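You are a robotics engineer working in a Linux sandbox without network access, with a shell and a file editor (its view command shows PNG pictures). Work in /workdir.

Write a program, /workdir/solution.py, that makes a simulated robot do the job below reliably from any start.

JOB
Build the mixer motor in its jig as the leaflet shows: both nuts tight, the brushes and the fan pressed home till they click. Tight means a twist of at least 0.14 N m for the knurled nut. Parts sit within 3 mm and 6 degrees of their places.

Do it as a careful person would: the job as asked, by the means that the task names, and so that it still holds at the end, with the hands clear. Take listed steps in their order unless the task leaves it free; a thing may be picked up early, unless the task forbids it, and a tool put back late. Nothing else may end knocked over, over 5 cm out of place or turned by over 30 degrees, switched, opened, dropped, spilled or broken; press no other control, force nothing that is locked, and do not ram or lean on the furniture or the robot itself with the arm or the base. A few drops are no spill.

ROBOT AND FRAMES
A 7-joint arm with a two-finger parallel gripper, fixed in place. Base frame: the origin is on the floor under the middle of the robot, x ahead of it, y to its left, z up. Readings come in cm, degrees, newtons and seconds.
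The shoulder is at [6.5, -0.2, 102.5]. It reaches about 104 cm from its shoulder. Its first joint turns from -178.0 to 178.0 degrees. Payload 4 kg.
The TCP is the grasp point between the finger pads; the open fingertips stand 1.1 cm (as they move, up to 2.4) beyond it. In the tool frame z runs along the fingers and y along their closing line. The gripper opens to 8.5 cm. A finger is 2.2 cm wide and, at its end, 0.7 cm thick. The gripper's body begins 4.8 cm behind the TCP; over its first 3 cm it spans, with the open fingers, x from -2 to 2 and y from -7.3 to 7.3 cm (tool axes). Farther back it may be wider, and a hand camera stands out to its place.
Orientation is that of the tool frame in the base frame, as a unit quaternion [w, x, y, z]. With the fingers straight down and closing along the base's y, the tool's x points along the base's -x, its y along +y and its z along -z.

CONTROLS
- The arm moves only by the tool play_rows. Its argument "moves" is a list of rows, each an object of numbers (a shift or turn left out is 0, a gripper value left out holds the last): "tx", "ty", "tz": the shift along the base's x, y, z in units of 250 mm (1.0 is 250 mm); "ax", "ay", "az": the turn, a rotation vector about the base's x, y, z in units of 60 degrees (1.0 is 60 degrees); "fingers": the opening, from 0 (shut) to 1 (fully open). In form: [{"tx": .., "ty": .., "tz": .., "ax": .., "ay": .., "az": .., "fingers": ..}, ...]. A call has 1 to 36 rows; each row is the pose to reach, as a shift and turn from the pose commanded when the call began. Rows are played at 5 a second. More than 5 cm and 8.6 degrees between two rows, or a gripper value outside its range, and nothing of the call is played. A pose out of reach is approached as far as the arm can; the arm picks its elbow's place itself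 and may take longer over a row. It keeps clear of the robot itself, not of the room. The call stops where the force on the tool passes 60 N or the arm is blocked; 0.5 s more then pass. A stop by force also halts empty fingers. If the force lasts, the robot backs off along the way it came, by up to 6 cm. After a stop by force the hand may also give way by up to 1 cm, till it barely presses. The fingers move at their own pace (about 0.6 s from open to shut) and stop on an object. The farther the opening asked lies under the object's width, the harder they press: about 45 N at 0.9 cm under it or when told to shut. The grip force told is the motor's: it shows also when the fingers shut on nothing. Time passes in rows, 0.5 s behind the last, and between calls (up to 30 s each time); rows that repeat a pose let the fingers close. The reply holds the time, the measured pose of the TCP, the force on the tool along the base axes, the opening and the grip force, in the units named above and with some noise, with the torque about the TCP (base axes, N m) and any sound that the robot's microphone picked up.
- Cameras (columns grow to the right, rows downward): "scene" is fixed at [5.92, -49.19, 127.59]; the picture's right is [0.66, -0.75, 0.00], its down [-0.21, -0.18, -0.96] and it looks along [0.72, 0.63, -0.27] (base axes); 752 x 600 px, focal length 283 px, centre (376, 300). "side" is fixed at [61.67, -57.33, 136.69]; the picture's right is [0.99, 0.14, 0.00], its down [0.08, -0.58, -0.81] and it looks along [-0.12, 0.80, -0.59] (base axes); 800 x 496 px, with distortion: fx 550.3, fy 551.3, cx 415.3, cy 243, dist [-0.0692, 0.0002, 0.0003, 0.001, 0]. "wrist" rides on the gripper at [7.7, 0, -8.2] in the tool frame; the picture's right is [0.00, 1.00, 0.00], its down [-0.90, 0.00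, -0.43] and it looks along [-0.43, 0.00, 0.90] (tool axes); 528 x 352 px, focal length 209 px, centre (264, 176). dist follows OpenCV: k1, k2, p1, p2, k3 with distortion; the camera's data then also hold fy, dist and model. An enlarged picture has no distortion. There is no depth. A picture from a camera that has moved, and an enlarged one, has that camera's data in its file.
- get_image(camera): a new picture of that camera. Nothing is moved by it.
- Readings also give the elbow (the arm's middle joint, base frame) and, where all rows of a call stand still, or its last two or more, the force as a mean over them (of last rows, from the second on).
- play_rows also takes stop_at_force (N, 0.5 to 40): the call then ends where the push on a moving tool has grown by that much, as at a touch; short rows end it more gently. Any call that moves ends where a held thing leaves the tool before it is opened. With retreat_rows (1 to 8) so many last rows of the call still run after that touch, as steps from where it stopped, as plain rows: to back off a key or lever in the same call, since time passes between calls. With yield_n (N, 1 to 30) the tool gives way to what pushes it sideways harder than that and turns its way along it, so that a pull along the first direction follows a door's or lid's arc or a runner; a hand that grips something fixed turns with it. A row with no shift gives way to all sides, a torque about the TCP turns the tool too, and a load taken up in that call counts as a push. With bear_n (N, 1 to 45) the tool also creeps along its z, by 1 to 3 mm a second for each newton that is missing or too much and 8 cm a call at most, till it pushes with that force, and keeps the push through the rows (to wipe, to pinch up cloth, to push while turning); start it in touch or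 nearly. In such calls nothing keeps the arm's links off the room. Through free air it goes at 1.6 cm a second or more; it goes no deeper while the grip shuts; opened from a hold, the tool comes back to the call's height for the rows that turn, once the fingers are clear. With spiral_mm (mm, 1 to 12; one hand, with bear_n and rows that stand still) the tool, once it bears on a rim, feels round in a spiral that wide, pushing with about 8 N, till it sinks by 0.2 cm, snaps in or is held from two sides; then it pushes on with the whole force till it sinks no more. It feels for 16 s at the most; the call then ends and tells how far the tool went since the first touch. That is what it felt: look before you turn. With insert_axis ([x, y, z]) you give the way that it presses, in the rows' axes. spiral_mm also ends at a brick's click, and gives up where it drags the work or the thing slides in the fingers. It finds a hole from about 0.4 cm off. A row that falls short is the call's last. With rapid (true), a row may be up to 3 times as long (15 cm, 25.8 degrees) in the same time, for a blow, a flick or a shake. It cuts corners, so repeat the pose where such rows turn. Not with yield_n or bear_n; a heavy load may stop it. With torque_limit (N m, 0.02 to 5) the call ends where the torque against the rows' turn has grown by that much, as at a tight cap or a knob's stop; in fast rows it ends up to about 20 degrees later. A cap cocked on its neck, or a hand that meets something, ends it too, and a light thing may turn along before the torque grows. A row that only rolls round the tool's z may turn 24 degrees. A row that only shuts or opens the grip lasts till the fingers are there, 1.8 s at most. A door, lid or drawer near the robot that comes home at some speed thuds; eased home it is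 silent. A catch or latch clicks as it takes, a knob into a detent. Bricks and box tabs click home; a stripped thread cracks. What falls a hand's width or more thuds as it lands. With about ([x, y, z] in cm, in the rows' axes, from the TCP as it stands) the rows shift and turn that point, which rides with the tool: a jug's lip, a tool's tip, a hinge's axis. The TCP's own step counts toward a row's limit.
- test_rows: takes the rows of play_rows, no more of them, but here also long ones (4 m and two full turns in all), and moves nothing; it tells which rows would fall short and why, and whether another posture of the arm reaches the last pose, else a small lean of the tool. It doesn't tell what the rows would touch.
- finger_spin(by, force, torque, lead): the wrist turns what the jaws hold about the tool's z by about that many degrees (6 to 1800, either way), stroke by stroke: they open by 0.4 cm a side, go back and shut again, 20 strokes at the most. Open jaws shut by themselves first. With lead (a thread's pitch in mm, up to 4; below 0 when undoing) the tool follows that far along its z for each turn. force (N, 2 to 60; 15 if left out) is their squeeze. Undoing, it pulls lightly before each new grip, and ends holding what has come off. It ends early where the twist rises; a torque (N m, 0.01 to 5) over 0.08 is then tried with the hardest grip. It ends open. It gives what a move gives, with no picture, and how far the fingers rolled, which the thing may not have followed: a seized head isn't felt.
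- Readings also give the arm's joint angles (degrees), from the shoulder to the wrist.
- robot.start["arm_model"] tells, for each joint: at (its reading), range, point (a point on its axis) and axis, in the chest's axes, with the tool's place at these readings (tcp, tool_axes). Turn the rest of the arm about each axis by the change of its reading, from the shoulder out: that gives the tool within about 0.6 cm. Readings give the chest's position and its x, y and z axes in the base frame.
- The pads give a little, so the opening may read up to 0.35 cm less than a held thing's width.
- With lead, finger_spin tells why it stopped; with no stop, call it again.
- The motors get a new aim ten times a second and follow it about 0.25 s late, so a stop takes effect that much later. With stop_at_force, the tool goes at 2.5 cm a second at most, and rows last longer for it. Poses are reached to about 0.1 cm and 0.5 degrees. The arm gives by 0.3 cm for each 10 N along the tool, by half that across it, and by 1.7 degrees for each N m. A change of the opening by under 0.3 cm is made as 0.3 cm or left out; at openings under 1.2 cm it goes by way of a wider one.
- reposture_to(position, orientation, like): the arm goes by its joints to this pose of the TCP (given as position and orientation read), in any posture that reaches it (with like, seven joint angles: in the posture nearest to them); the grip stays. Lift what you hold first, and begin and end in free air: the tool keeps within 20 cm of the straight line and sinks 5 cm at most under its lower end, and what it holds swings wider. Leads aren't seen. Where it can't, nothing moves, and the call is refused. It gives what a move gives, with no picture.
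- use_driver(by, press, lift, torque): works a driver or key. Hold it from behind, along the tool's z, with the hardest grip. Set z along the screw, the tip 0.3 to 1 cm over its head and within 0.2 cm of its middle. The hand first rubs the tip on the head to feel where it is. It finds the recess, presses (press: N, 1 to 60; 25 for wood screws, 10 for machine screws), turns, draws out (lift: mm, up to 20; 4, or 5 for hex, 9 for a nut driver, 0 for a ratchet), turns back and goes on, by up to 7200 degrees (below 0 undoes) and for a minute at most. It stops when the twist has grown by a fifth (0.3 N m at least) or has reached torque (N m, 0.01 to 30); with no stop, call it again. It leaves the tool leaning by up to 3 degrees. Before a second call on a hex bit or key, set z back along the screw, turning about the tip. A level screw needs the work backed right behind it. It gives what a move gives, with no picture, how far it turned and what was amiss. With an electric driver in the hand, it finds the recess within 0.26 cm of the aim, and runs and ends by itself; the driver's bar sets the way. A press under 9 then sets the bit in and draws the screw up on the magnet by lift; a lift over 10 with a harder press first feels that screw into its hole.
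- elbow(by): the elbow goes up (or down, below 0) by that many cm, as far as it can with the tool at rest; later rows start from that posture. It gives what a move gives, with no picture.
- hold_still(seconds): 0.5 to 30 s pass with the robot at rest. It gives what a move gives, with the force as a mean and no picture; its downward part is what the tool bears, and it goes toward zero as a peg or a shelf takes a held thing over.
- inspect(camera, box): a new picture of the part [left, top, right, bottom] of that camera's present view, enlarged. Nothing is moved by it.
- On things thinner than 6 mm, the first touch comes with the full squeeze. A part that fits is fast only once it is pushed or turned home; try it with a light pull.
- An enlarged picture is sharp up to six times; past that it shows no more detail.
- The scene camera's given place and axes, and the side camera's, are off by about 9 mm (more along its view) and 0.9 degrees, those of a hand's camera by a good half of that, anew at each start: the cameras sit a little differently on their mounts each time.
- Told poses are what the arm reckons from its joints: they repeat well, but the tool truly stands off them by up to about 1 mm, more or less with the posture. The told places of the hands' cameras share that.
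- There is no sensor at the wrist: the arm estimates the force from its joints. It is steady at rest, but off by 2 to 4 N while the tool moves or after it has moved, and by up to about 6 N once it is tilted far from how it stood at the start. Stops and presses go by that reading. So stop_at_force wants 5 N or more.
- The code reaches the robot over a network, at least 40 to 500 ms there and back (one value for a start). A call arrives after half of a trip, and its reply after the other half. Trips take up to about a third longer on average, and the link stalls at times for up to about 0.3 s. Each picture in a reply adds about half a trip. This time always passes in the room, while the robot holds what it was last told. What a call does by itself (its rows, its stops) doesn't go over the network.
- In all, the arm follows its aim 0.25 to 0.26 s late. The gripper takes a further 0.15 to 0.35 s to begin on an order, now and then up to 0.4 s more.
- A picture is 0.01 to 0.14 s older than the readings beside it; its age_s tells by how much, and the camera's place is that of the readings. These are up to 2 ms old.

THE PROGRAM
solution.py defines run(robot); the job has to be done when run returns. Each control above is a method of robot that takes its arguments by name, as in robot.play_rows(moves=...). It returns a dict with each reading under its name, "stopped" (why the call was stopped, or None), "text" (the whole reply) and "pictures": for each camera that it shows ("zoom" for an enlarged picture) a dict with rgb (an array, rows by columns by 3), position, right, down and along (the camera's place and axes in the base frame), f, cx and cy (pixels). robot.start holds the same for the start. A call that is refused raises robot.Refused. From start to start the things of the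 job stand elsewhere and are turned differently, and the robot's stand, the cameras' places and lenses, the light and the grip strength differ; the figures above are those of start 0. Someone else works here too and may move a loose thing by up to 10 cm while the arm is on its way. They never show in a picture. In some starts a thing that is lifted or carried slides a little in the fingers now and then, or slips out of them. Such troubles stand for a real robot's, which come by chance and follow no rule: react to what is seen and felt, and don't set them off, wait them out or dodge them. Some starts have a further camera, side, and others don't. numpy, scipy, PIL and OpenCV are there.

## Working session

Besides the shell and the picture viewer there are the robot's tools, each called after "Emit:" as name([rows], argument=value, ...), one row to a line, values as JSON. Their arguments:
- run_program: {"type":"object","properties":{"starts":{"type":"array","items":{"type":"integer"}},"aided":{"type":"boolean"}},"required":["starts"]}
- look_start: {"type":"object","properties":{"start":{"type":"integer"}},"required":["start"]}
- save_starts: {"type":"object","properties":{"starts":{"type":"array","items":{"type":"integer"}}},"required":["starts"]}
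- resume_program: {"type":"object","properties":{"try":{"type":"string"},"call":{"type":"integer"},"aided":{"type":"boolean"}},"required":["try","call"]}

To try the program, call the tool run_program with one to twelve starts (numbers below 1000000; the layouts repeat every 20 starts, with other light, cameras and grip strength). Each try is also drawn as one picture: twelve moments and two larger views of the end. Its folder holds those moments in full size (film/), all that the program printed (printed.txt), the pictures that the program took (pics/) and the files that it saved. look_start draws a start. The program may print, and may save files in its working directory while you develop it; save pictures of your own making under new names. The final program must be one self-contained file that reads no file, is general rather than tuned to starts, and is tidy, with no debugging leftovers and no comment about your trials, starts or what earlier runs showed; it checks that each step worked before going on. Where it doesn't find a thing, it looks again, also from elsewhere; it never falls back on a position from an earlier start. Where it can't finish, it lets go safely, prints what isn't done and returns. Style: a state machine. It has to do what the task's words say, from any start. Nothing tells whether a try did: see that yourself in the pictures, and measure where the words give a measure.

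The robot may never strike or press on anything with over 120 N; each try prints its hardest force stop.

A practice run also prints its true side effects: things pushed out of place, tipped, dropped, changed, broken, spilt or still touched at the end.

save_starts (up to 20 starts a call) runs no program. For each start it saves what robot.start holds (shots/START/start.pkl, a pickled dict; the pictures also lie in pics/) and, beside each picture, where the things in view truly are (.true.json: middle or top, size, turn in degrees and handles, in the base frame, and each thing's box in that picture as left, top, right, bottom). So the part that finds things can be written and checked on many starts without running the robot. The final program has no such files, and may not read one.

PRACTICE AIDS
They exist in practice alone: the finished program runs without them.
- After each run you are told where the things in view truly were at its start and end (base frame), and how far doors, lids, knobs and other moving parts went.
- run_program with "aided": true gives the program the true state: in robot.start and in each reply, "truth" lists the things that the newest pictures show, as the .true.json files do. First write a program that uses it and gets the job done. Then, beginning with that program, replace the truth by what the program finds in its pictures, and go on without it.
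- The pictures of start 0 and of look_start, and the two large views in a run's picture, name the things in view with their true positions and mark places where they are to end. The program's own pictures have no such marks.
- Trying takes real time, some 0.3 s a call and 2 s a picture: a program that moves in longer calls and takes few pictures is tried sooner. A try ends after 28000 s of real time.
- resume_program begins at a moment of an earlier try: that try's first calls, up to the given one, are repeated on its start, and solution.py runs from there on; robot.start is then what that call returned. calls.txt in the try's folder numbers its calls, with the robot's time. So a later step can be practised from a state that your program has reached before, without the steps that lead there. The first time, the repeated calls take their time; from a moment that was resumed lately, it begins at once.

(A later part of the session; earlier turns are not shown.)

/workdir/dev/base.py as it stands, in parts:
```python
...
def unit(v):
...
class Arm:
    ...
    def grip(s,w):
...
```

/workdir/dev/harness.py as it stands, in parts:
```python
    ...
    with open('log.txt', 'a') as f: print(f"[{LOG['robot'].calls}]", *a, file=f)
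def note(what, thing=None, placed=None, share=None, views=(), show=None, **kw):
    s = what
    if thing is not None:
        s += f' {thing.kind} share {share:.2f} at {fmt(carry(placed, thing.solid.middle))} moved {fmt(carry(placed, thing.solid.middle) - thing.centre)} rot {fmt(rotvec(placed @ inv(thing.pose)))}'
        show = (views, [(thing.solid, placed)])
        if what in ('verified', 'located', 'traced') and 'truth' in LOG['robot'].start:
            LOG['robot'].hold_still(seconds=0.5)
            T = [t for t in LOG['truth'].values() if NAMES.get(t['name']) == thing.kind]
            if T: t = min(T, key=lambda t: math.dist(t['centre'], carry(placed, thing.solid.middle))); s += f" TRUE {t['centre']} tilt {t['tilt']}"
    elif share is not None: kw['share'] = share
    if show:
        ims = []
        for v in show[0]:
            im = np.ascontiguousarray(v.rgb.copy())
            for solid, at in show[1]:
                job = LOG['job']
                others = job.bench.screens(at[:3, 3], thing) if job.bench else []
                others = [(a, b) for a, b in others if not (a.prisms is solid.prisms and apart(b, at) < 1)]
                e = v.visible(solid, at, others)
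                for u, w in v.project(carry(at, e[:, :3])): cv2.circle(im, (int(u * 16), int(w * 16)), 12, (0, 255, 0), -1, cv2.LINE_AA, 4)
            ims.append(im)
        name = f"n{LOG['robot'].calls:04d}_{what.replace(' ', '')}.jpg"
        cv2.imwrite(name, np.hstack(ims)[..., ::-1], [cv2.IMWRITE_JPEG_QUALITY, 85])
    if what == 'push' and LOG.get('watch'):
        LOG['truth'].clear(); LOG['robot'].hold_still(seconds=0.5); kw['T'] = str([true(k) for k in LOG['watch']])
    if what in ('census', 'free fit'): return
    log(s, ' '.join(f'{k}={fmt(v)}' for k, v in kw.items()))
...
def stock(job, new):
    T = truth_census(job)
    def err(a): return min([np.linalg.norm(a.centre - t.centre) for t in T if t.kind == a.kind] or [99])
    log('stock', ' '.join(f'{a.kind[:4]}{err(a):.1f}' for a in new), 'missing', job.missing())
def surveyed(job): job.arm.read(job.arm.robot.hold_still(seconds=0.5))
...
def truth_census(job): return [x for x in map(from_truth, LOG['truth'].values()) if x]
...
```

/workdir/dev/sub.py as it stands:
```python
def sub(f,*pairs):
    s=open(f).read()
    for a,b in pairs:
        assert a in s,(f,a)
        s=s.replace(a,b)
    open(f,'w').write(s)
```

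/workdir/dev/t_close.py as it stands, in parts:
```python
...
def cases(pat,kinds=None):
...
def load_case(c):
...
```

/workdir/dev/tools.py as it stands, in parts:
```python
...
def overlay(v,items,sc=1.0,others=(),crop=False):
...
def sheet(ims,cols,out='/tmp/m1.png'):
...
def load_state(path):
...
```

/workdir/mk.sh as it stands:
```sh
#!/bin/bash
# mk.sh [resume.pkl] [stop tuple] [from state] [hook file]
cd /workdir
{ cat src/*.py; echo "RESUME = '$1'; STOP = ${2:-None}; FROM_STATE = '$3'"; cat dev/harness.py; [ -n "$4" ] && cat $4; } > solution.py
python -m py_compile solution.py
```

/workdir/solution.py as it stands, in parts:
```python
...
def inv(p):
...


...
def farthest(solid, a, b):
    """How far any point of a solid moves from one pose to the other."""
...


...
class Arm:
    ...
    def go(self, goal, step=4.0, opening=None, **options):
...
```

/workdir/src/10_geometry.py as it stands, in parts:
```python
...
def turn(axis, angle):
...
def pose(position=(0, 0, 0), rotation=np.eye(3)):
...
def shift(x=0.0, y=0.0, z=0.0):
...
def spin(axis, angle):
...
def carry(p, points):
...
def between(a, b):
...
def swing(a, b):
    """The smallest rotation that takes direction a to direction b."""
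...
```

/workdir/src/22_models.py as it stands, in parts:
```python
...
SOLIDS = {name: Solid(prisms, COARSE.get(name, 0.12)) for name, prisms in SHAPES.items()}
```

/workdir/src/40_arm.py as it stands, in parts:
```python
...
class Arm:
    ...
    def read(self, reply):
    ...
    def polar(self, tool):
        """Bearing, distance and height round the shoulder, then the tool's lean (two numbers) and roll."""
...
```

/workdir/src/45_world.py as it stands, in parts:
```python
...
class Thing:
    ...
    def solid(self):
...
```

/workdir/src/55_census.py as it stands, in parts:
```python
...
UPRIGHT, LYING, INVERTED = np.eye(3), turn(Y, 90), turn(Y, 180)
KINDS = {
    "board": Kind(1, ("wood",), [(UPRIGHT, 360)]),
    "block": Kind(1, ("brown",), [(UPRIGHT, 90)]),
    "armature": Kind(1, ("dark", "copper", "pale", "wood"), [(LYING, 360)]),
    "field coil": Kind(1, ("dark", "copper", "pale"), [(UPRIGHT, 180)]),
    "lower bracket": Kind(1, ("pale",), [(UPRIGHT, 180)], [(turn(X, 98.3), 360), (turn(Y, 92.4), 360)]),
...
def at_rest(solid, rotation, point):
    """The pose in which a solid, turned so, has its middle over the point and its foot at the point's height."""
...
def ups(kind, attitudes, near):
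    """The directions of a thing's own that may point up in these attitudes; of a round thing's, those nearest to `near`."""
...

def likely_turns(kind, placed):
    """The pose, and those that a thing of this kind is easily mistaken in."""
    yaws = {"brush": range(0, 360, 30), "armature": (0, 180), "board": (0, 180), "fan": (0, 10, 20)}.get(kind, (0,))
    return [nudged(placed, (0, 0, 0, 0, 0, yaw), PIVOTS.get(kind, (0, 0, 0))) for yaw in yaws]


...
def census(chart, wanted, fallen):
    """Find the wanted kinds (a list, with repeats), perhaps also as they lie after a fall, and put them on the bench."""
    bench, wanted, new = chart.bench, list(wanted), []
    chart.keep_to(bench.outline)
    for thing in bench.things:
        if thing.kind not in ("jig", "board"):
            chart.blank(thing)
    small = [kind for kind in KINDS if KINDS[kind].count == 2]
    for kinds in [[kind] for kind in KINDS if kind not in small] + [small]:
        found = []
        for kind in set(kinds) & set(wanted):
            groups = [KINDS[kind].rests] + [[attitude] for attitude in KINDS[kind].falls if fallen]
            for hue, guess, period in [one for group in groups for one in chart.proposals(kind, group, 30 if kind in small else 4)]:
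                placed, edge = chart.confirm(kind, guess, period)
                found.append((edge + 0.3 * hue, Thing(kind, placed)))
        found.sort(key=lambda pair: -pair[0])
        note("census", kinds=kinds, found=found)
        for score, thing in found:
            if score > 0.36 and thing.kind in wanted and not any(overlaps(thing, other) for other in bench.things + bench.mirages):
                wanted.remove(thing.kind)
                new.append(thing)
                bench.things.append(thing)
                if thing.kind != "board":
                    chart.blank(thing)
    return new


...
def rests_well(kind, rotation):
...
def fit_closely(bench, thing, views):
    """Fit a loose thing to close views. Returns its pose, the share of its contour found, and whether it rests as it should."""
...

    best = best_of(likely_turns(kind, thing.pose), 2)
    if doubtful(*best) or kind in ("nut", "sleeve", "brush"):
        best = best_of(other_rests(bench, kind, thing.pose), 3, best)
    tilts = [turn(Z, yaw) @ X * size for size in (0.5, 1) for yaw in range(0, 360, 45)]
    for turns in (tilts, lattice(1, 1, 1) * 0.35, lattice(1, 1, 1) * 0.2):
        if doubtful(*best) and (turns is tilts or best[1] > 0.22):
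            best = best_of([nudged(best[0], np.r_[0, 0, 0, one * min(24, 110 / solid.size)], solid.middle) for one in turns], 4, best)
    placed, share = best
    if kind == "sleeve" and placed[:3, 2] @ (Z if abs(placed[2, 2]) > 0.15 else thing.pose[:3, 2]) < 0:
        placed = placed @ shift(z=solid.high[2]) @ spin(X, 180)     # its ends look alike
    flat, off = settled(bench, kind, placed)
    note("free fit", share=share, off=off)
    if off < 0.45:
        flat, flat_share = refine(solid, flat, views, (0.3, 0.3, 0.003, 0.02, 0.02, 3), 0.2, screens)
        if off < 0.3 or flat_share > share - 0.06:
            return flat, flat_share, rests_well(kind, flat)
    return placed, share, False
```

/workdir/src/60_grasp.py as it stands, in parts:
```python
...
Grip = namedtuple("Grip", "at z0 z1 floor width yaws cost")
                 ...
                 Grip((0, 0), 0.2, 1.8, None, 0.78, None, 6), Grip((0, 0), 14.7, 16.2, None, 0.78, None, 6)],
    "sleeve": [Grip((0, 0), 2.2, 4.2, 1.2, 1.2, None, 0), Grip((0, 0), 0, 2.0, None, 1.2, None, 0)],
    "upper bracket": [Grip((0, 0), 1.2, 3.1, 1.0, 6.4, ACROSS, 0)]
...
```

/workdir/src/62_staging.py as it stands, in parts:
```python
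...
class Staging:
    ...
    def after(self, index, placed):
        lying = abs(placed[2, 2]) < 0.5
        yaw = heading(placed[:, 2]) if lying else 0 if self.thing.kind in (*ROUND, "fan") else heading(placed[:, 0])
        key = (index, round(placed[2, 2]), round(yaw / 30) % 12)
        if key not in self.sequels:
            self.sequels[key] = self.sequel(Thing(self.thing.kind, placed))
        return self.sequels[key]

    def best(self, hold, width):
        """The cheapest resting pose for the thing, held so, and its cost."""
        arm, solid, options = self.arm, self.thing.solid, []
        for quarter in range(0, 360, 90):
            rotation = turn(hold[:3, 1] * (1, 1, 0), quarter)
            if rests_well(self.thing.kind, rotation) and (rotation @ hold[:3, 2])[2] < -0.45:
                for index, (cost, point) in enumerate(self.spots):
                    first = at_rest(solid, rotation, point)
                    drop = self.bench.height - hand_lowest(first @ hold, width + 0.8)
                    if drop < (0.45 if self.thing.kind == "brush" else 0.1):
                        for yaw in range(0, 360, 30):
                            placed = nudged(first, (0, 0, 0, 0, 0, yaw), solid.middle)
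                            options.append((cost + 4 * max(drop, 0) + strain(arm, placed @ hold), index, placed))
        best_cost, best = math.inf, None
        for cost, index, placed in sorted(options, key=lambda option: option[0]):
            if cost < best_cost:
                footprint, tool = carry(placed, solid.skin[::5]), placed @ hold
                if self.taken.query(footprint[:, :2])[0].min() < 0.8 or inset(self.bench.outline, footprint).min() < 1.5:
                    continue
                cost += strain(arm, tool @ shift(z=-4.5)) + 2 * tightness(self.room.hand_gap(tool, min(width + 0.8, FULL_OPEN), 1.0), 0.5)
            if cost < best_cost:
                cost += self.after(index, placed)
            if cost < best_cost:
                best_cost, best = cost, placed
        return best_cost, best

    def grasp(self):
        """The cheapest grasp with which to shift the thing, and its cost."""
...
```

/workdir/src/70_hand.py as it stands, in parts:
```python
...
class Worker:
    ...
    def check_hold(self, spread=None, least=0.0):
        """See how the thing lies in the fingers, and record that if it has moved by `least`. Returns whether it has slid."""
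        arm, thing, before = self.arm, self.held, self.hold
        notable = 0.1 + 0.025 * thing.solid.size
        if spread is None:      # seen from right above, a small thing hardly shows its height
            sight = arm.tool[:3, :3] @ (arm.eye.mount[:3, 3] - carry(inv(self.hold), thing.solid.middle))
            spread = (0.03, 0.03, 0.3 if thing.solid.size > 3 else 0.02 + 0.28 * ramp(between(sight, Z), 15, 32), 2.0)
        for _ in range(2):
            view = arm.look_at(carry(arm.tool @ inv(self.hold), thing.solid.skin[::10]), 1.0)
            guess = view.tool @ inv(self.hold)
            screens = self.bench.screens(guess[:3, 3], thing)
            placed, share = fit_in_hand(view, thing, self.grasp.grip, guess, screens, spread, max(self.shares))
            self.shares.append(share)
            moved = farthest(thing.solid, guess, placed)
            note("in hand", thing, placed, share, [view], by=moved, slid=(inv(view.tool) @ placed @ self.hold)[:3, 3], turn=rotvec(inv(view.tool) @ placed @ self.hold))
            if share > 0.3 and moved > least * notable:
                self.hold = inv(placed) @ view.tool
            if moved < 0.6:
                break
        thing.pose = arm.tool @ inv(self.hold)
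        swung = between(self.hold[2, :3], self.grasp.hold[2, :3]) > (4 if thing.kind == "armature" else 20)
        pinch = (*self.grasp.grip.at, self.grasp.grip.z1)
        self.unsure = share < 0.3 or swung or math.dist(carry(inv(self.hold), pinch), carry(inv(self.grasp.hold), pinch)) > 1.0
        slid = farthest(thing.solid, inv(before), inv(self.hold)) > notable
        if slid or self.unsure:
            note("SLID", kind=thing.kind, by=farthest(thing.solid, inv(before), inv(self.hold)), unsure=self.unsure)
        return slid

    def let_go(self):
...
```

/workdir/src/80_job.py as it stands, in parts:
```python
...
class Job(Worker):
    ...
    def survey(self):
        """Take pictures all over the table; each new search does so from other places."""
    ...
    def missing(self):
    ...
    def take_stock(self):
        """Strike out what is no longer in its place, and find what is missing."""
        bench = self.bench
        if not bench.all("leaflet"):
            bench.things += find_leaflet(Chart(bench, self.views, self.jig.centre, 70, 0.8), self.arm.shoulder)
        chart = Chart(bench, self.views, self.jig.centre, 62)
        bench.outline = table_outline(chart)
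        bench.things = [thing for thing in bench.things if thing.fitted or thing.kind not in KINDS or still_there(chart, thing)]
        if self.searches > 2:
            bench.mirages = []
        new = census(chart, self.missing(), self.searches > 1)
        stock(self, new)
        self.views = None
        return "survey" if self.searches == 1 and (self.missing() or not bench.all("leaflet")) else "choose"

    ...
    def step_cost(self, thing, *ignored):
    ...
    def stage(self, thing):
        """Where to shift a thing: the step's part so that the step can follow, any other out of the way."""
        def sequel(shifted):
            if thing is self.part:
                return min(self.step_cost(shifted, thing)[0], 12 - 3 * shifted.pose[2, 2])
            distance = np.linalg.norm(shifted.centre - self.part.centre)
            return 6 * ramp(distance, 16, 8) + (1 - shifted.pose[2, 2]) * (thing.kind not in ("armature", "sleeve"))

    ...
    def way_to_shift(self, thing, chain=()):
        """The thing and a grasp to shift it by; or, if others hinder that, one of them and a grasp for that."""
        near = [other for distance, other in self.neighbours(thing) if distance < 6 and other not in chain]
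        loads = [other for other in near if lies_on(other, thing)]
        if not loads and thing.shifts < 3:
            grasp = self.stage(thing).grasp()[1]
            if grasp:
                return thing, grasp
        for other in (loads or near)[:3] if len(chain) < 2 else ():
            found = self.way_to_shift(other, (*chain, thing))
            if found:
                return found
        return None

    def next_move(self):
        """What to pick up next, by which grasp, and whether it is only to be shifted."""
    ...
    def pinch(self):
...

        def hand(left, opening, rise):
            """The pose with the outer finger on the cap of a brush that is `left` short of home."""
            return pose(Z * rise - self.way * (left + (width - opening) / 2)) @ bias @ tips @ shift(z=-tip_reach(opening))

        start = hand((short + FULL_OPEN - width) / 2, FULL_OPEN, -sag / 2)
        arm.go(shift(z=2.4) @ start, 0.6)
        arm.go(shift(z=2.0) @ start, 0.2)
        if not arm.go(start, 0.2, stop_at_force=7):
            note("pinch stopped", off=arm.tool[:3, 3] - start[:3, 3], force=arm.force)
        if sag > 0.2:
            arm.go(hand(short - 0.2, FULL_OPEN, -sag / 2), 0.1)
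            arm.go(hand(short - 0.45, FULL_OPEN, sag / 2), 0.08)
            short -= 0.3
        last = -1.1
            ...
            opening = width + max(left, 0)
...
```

View /workdir/runs/052_start107/n0436_located.jpg

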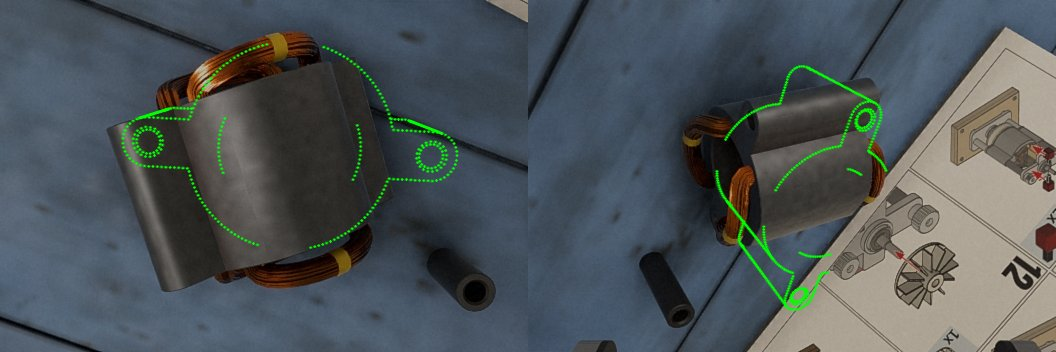

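```bash
cd /workdir && cat > /tmp/e.py <<'EOF'
exec(open('/workdir/dev/sub.py').read())
sub('src/55_census.py',('''"copper", "pale"), [(UPRIGHT, 180)]),''','''"copper", "pale"), [(UPRIGHT, 180)], [(turn(X, 90) @ turn(Z, roll), 180) for roll in (0, 30, -30)]),'''))
EOF
python /tmp/e.py; cat > /tmp/t3.py <<'EOF'
import sys; sys.argv=sys.argv[:1]
exec(open('/workdir/dev/t_close.py').read())
for c in list(cases('runs/052_start107',['field coil']))[1:]:
    job,th,views=load_case(c); p,s,f=fit_closely(job.bench,th,views); print(carry(p,th.solid.middle),p[2,:3],s,f)
sheet([overlay(v,[(th.solid,p)]) for v in views],2)
j=load_state('052_start107/s0255_3_plan.pkl'); th=j.part
for roll in (0,10,20,34):
  for yaw in (60,150):
    th.pose=at_rest(th.solid,turn(Z,yaw)@turn(X,90)@turn(Z,roll),np.array([26,56,72.]));th.flat=False
    t=time.time(); st=j.stage(th); c,g=st.grasp(); print(roll,yaw,c,g and (g.pitch,g.hold[:3,3],g.hold[:3,1],st.best(g.hold,g.grip.width)[0]),time.time()-t)
EOF
python /tmp/t3.py
```

```text
[37.069 68.642 74.819] [0.5   0.866 0.   ] 0.34473520742058095 False
[37.078 68.736 74.75 ] [ 0.539  0.841 -0.042] 0.40904243596815953 False
0 60 inf None 0.048322439193725586
0 150 inf None 0.046866416931152344
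10 60 inf None 0.038693904876708984
10 150 inf None 0.23828887939453125
20 60 6.6037220027168875 (-30, array([0.448, 0.448, 6.148]), array([ 0.707, -0.707,  0.   ]), np.float64(1.9837166774764081)) 0.489274263381958
20 150 inf None 0.6331756114959717
34 60 6.743683174559239 (-50, array([0.785, 0.453, 5.811]), array([ 0.5  , -0.866,  0.   ]), np.float64(2.1519761200799925)) 1.3745734691619873
34 150 inf None 0.9055643081665039
```

View /tmp/m1.png

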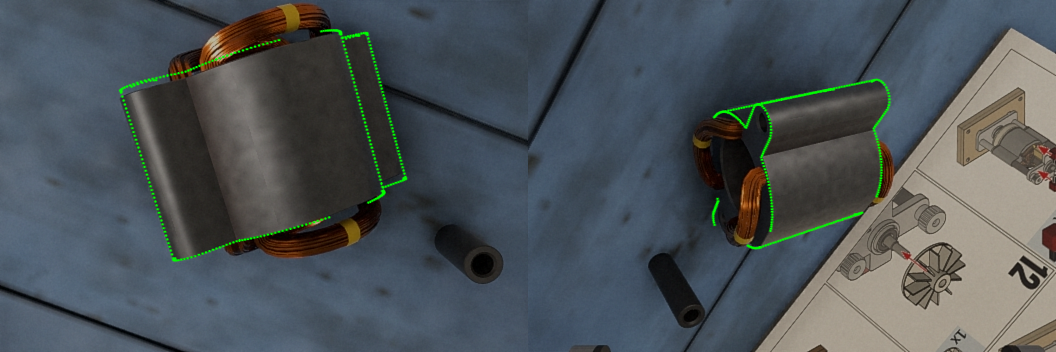

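```bash
cd /workdir && cat > /tmp/e.py <<'EOF'
exec(open('/workdir/dev/sub.py').read())
sub('src/55_census.py',("for roll in (0, 30, -30)]","for roll in (0, 33, -33)]"),
("""    if kind == "sleeve" and placed[:3, 2] @ (Z if abs(placed[2, 2]) > 0.15 else thing.pose[:3, 2]) < 0:
        placed = placed @ shift(z=solid.high[2]) @ spin(X, 180)     # its ends look alike
""",""),
("""    placed, share = best
""","""    placed, share = max(either_end(kind, best[0]), key=lambda one: one[:3, 2] @ thing.pose[:3, 2]), best[1]
"""),
('''def likely_turns(''','''def either_end(kind, placed):
    """The pose and, for a thing whose ends are alike, its reverse; but neither with its top downward."""
    if kind not in ("sleeve", "field coil"):
        return [placed]
    return [one for one in (placed, placed @ shift(z=SOLIDS[kind].high[2]) @ spin(X, 180)) if one[2, 2] > -0.15]


def likely_turns('''))
sub('src/60_grasp.py',(", Grip((0, 0), 0, 2.0, None, 1.2, None, 0)]","]"))
sub('src/62_staging.py',("""        arm, solid, options = self.arm, self.thing.solid, []
        for quarter in range(0, 360, 90):
            rotation = turn(hold[:3, 1] * (1, 1, 0), quarter)
            if rests_well(self.thing.kind, rotation) and (rotation @ hold[:3, 2])[2] < -0.45:
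""","""        arm, kind, solid, options = self.arm, self.thing.kind, self.thing.solid, []
        quarters = [turn(hold[:3, 1] * (1, 1, 0), angle) for angle in range(0, 360, 90)]
        fallen = [swing(up, Z) for up in ups(kind, KINDS[kind].falls, -hold[:3, 2])]
        for rotation in [quarter for quarter in quarters if rests_well(kind, quarter)] + fallen:
            if (rotation @ hold[:3, 2])[2] < -0.45:
"""),('0.45 if self.thing.kind == "brush"','0.45 if kind == "brush"'),
("key = (index, round(placed[2, 2]), round","key = (index, round(placed[2, 2], 1), round"))
sub('src/80_job.py',("""            grasp = self.stage(thing).grasp()[1]
            if grasp:
""","""            options = []
            for placed in either_end(thing.kind, thing.pose):
                thing.pose = placed
                options.append((*self.stage(thing).grasp(), placed))
            _, grasp, thing.pose = min(options, key=lambda option: option[0])
            if grasp:
"""),
("""                return min(self.step_cost(shifted, thing)[0], 12 - 3 * shifted.pose[2, 2])
""","""                handy = 1.5 * Z - unit((shifted.centre - self.arm.shoulder) * (1, 1, 0))
                return min(self.step_cost(shifted, thing)[0], 13 - 3 * shifted.pose[:3, 2] @ handy)
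"""),
("""(1 - shifted.pose[2, 2]) * (thing.kind not in""","""between(shifted.pose[:3, 2], Z) / 15 * (thing.kind not in"""))
EOF
python /tmp/e.py; cat > /tmp/t3.py <<'EOF'
import sys; sys.argv=sys.argv[:1]
exec(open('/workdir/dev/t_close.py').read())
def show(j,th):
    t=time.time()
    try: a,g,s=j.next_move()
    except Trouble as e: print(e); return
    if s: c,p=j.stage(a).best(g.hold,g.grip.width)
    print(a.kind,g.pitch,g.hold[:3,3],g.hold[:3,1],j.arm.polar(a.pose@g.hold),s and (c,p[:3,2]),round(time.time()-t))
c=list(cases('runs/052_start107',['field coil']))[1]
job,th,views=load_case(c); p,s,f=fit_closely(job.bench,th,views); print(carry(p,th.solid.middle),p[2,:3],s,f); th.pose,th.flat=p,f; job.part=th; show(job,th)
j=load_state('052_start107/s0255_3_plan.pkl'); th=j.part
for roll in (0,33):
  for yaw in (60,105,150):
    th.pose=at_rest(th.solid,turn(Z,yaw)@turn(X,90)@turn(Z,roll),np.array([26,56,72.]));th.flat=False
    print(roll,yaw,end=' '); show(j,th)
for f in ['runs/052_start102/s0356_5_plan.pkl','runs/052_start104/s0337_5_plan.pkl']:
    j=load_state('/workdir/'+f); show(j,j.part)
EOF
python /tmp/t3.py
```

```text
[37.035 68.647 74.815] [0.545 0.839 0.   ] 0.35111965979681115 False
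field coil -50 [ 0.892 -0.515  5.915] [-0.5   -0.866  0.   ] [ 65.474  73.001  75.733  -8.77  -46.132  27.64 ] (np.float64(2.2585421065388087), array([0., 0., 1.])) 12
0 60 armature -90 [-1.037 -0.189 12.5  ] [-0.179  0.984  0.   ] [ 67.754  47.961  75.147  -1.913  -0.77  111.933] (np.float64(1.6308178789592946), array([-0.984, -0.179,  0.   ])) 19
0 105 armature -90 [-1.037 -0.189 12.5  ] [-0.179  0.984  0.   ] [ 67.754  47.961  75.147  -1.913  -0.77  111.933] (np.float64(1.6308178789592946), array([-0.984, -0.179,  0.   ])) 19
0 150 there is no way to grasp the field coil
33 60 field coil -50 [0.841 0.486 5.865] [ 0.5   -0.866  0.   ] [68.119 59.549 75.733 44.041 16.288 71.893] (np.float64(2.1511250828721984), array([0., 0., 1.])) 3
33 105 field coil -40 [ 0.002 -0.002  6.143] [-0.707 -0.707  0.   ] [ 72.405  58.069  74.871 -47.089 -19.697 -51.793] (np.float64(1.9790800043131211), array([0., 0., 1.])) 5
33 150 field coil -40 [ 0.002 -0.002  6.143] [-0.707 -0.707  0.   ] [ 70.8    56.977  74.871 -18.039 -47.749  -5.188] (np.float64(1.9790800043131211), array([0., 0., 1.])) 12
sleeve 60 [-2.244 -0.006  3.479] [ 0.002 -1.     0.   ] [ 64.089  43.807  74.825  -9.121 -28.58  162.301] (np.float64(0.5860046749783562), array([0., 0., 1.])) 19
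sleeve -10 [-0.812 -0.336  4.152] [-0.383  0.924  0.   ] [42.139 46.203 74.627 63.152  0.298 90.271] (np.float64(0.6450700794912845), array([0., 0., 1.])) 10
```

```bash
cd /workdir && ls runs/052_start107/s026*; ./mk.sh "052_start107/s0264_3_survey.pkl" 1
```

```text
runs/052_start107/s0261_3_bring.pkl
runs/052_start107/s0263_3_slipped.pkl
runs/052_start107/s0264_3_survey.pkl
```

Emit:
resume_program(try="runs/052_start107", call=264, aided=true)

```text
start 107: the program ran to its end; ended at 901 s after 310 calls; force stops 0; side effects: mix field on the floor; picture: runs/053_start107/film.png
truly, at the start (base frame, cm): lower bracket middle [4.7, 64.7, 80.3], turned -94.0 degrees; sealed bearing middle [47.7, 32.4, 73.7], turned -55.0 degrees; mixer armature middle [20.5, 44.4, 74.0], turned 89.0 degrees; air baffle middle [21.8, 37.9, 72.8], turned -51.0 degrees; field coil middle [33.0, 61.1, 75.6], turned -35.0 degrees; upper bracket middle [44.0, 51.4, 73.7], turned 61.0 degrees; sealed bearing middle [51.2, 27.5, 73.7], turned -55.0 degrees; spacer sleeve middle [41.5, 62.5, 74.1], turned -147.0 degrees; spacer sleeve middle [27.5, 53.6, 74.1], turned 175.0 degrees; knurled nut middle [66.8, 29.7, 72.8], turned -134.0 degrees; carbon brush middle [61.9, 38.6, 72.7], turned -67.0 degrees; knurled nut middle [54.0, 50.0, 72.8], turned 119.0 degrees; carbon brush middle [63.0, 19.9, 72.7], turned -54.0 degrees; cooling fan middle [40.5, 29.1, 73.9], turned -82.0 degrees; drilled block middle [18.2, 67.7, 73.2], turned -45.0 degrees
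truly, at the end (base frame, cm): lower bracket middle [35.2, 42.3, 81.3], turned 135.0 degrees; sealed bearing middle [47.7, 32.4, 73.7], turned -54.0 degrees; mixer armature middle [26.2, 52.1, 74.0], turned 20.0 degrees; air baffle middle [35.1, 42.3, 77.5], turned -45.0 degrees; field coil middle [-90.0, -49.9, 2.8], turned 28.0 degrees; upper bracket middle [44.0, 51.4, 73.7], turned 61.0 degrees; sealed bearing middle [51.2, 27.5, 73.7], turned -55.0 degrees; spacer sleeve middle [41.5, 62.5, 74.1], turned -147.0 degrees; spacer sleeve middle [28.2, 53.9, 74.1], turned 177.0 degrees; knurled nut middle [66.8, 29.7, 72.8], turned -134.0 degrees; carbon brush middle [61.9, 38.6, 72.7], turned -67.0 degrees; knurled nut middle [54.0, 50.0, 72.8], turned 119.0 degrees; carbon brush middle [63.0, 19.9, 72.7], turned -54.0 degrees; cooling fan middle [40.5, 29.1, 73.9], turned -82.0 degrees
done 3 None no field coil is to be found
```

```bash
cd /workdir && cat > /tmp/e.py <<'EOF'
exec(open('/workdir/dev/sub.py').read())
sub('src/70_hand.py',("""        slid = farthest(thing.solid, inv(before), inv(self.hold)) > notable
        if slid or self.unsure:
            note("SLID", kind=thing.kind, by=farthest(thing.solid, inv(before), inv(self.hold)), unsure=self.unsure)
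        return slid
""","""        note("SLID", when=self.unsure or farthest(thing.solid, inv(before), inv(self.hold)) > notable, kind=thing.kind, by=farthest(thing.solid, inv(before), inv(self.hold)), unsure=self.unsure)
        return farthest(thing.solid, inv(before), inv(self.hold)) > notable
"""))
sub('src/80_job.py',("""        if not arm.go(start, 0.2, stop_at_force=7):
            note("pinch stopped", off=arm.tool[:3, 3] - start[:3, 3], force=arm.force)
""","""        arm.go(start, 0.2, stop_at_force=7)
        note("pinch stopped", when=arm.stopped, off=arm.tool[:3, 3] - start[:3, 3], force=arm.force)
"""),("""        new = census(chart, self.missing(), self.searches > 1)
        stock(self, new)
""","""        census(chart, self.missing(), self.searches > 1)
        note("stock", job=self)
"""))
sub('src/55_census.py',("bench, wanted, new = chart.bench, list(wanted), []","bench, wanted = chart.bench, list(wanted)"),("                new.append(thing)\n",""),("    return new\n",""))
sub('dev/harness.py',("show=None, **kw):\n    s = what\n","show=None, when=True, **kw):\n    s = what\n    if not when: return\n    if what == 'stock': return stock(kw['job'], [t for t in kw['job'].bench.things if t.kind in KINDS and not hasattr(t, 'logged')])\n"),
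("    T = truth_census(job)\n    def err","    T = truth_census(job)\n    for a in new: a.logged = True\n    def err"))
EOF
python /tmp/e.py; cat > dev/final.py <<'EOF'
# build the clean solution.py
import ast,glob,sys,builtins
src=''.join(open(f).read() for f in sorted(glob.glob('/workdir/src/*.py')))
drop=set()
for n in ast.walk(ast.parse(src)):
    if isinstance(n,ast.Expr) and isinstance(n.value,ast.Call) and getattr(n.value.func,'id','')=='note': drop|=set(range(n.lineno,n.end_lineno+1))
out=''.join(l for i,l in enumerate(src.splitlines(True),1) if i not in drop)
tree=ast.parse(out)
loads={n.id for n in ast.walk(tree) if isinstance(n,ast.Name) and isinstance(n.ctx,ast.Load)}|{n.attr for n in ast.walk(tree) if isinstance(n,ast.Attribute) and isinstance(n.ctx,ast.Load)}|{n.value for n in ast.walk(tree) if isinstance(n,ast.Constant) and isinstance(n.value,str)}
for f in ast.walk(tree):
    if isinstance(f,(ast.FunctionDef,ast.ClassDef)) and f.name not in loads and not f.name.startswith('__') and f.name!='run': print('unused def',f.name)
    if isinstance(f,ast.FunctionDef):
        L={n.id for n in ast.walk(f) if isinstance(n,ast.Name) and isinstance(n.ctx,ast.Load)}
        S={n.id for n in ast.walk(f) if isinstance(n,ast.Name) and isinstance(n.ctx,ast.Store)}|{a.arg for a in f.args.args}
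        if S-L-{'_','self'}: print('unused in',f.name,S-L-{'_','self'})
    if isinstance(f,ast.Attribute) and isinstance(f.ctx,ast.Store) and f.attr not in loads: print('unused attr',f.attr)
for n in tree.body:
    for t in ast.walk(n) if isinstance(n,ast.Assign) else ():
        if isinstance(t,ast.Name) and isinstance(t.ctx,ast.Store) and t.id not in loads and t.id!='_': print('unused global',t.id)
open(sys.argv[1] if len(sys.argv)>1 else '/workdir/solution.py','w').write(out)
print(len(out.splitlines()),'lines; longest',max(map(len,out.splitlines())),'; over 120:',sum(len(l)>120 for l in out.splitlines()))
EOF
cat > src/00_head.py <<'EOF'
"""Builds the mixer motor in its jig, in the leaflet's order.

`Job` is a state machine. It surveys the bench with the hand camera, calibrates that camera on the jig
and takes stock of the parts. Each step then runs through

    choose -> plan -> pick -> bring -> aim -> insert or plug -> release, seat, screw or pinch -> verify

A part that can't be fitted as it lies is first set down elsewhere. A state whose check fails raises
`Trouble`, which names the state that deals with it: recover, withdraw, slipped, trace or a new survey.
The last state, leave, lets go and draws the hand clear.
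"""
EOF
python dev/final.py; python -c "import pyflakes" ; python -c "import black"; python -c "import pycodestyle"
```

```text
unused in keep_to {'pixels'}
unused in anchor {'share'}
unused in pinch {'score'}
2370 lines; longest 155 ; over 120: 69Traceback (most recent call last):
  File "<string>", line 1, in <module>
    import pyflakes
ModuleNotFoundError: No module named 'pyflakes'
Traceback (most recent call last):
  File "<string>", line 1, in <module>
    import black
ModuleNotFoundError: No module named 'black'
Traceback (most recent call last):
  File "<string>", line 1, in <module>
    import pycodestyle
ModuleNotFoundError: No module named 'pycodestyle'
```

```bash
cd /workdir && ./mk.sh
```

```text
(no output)
```

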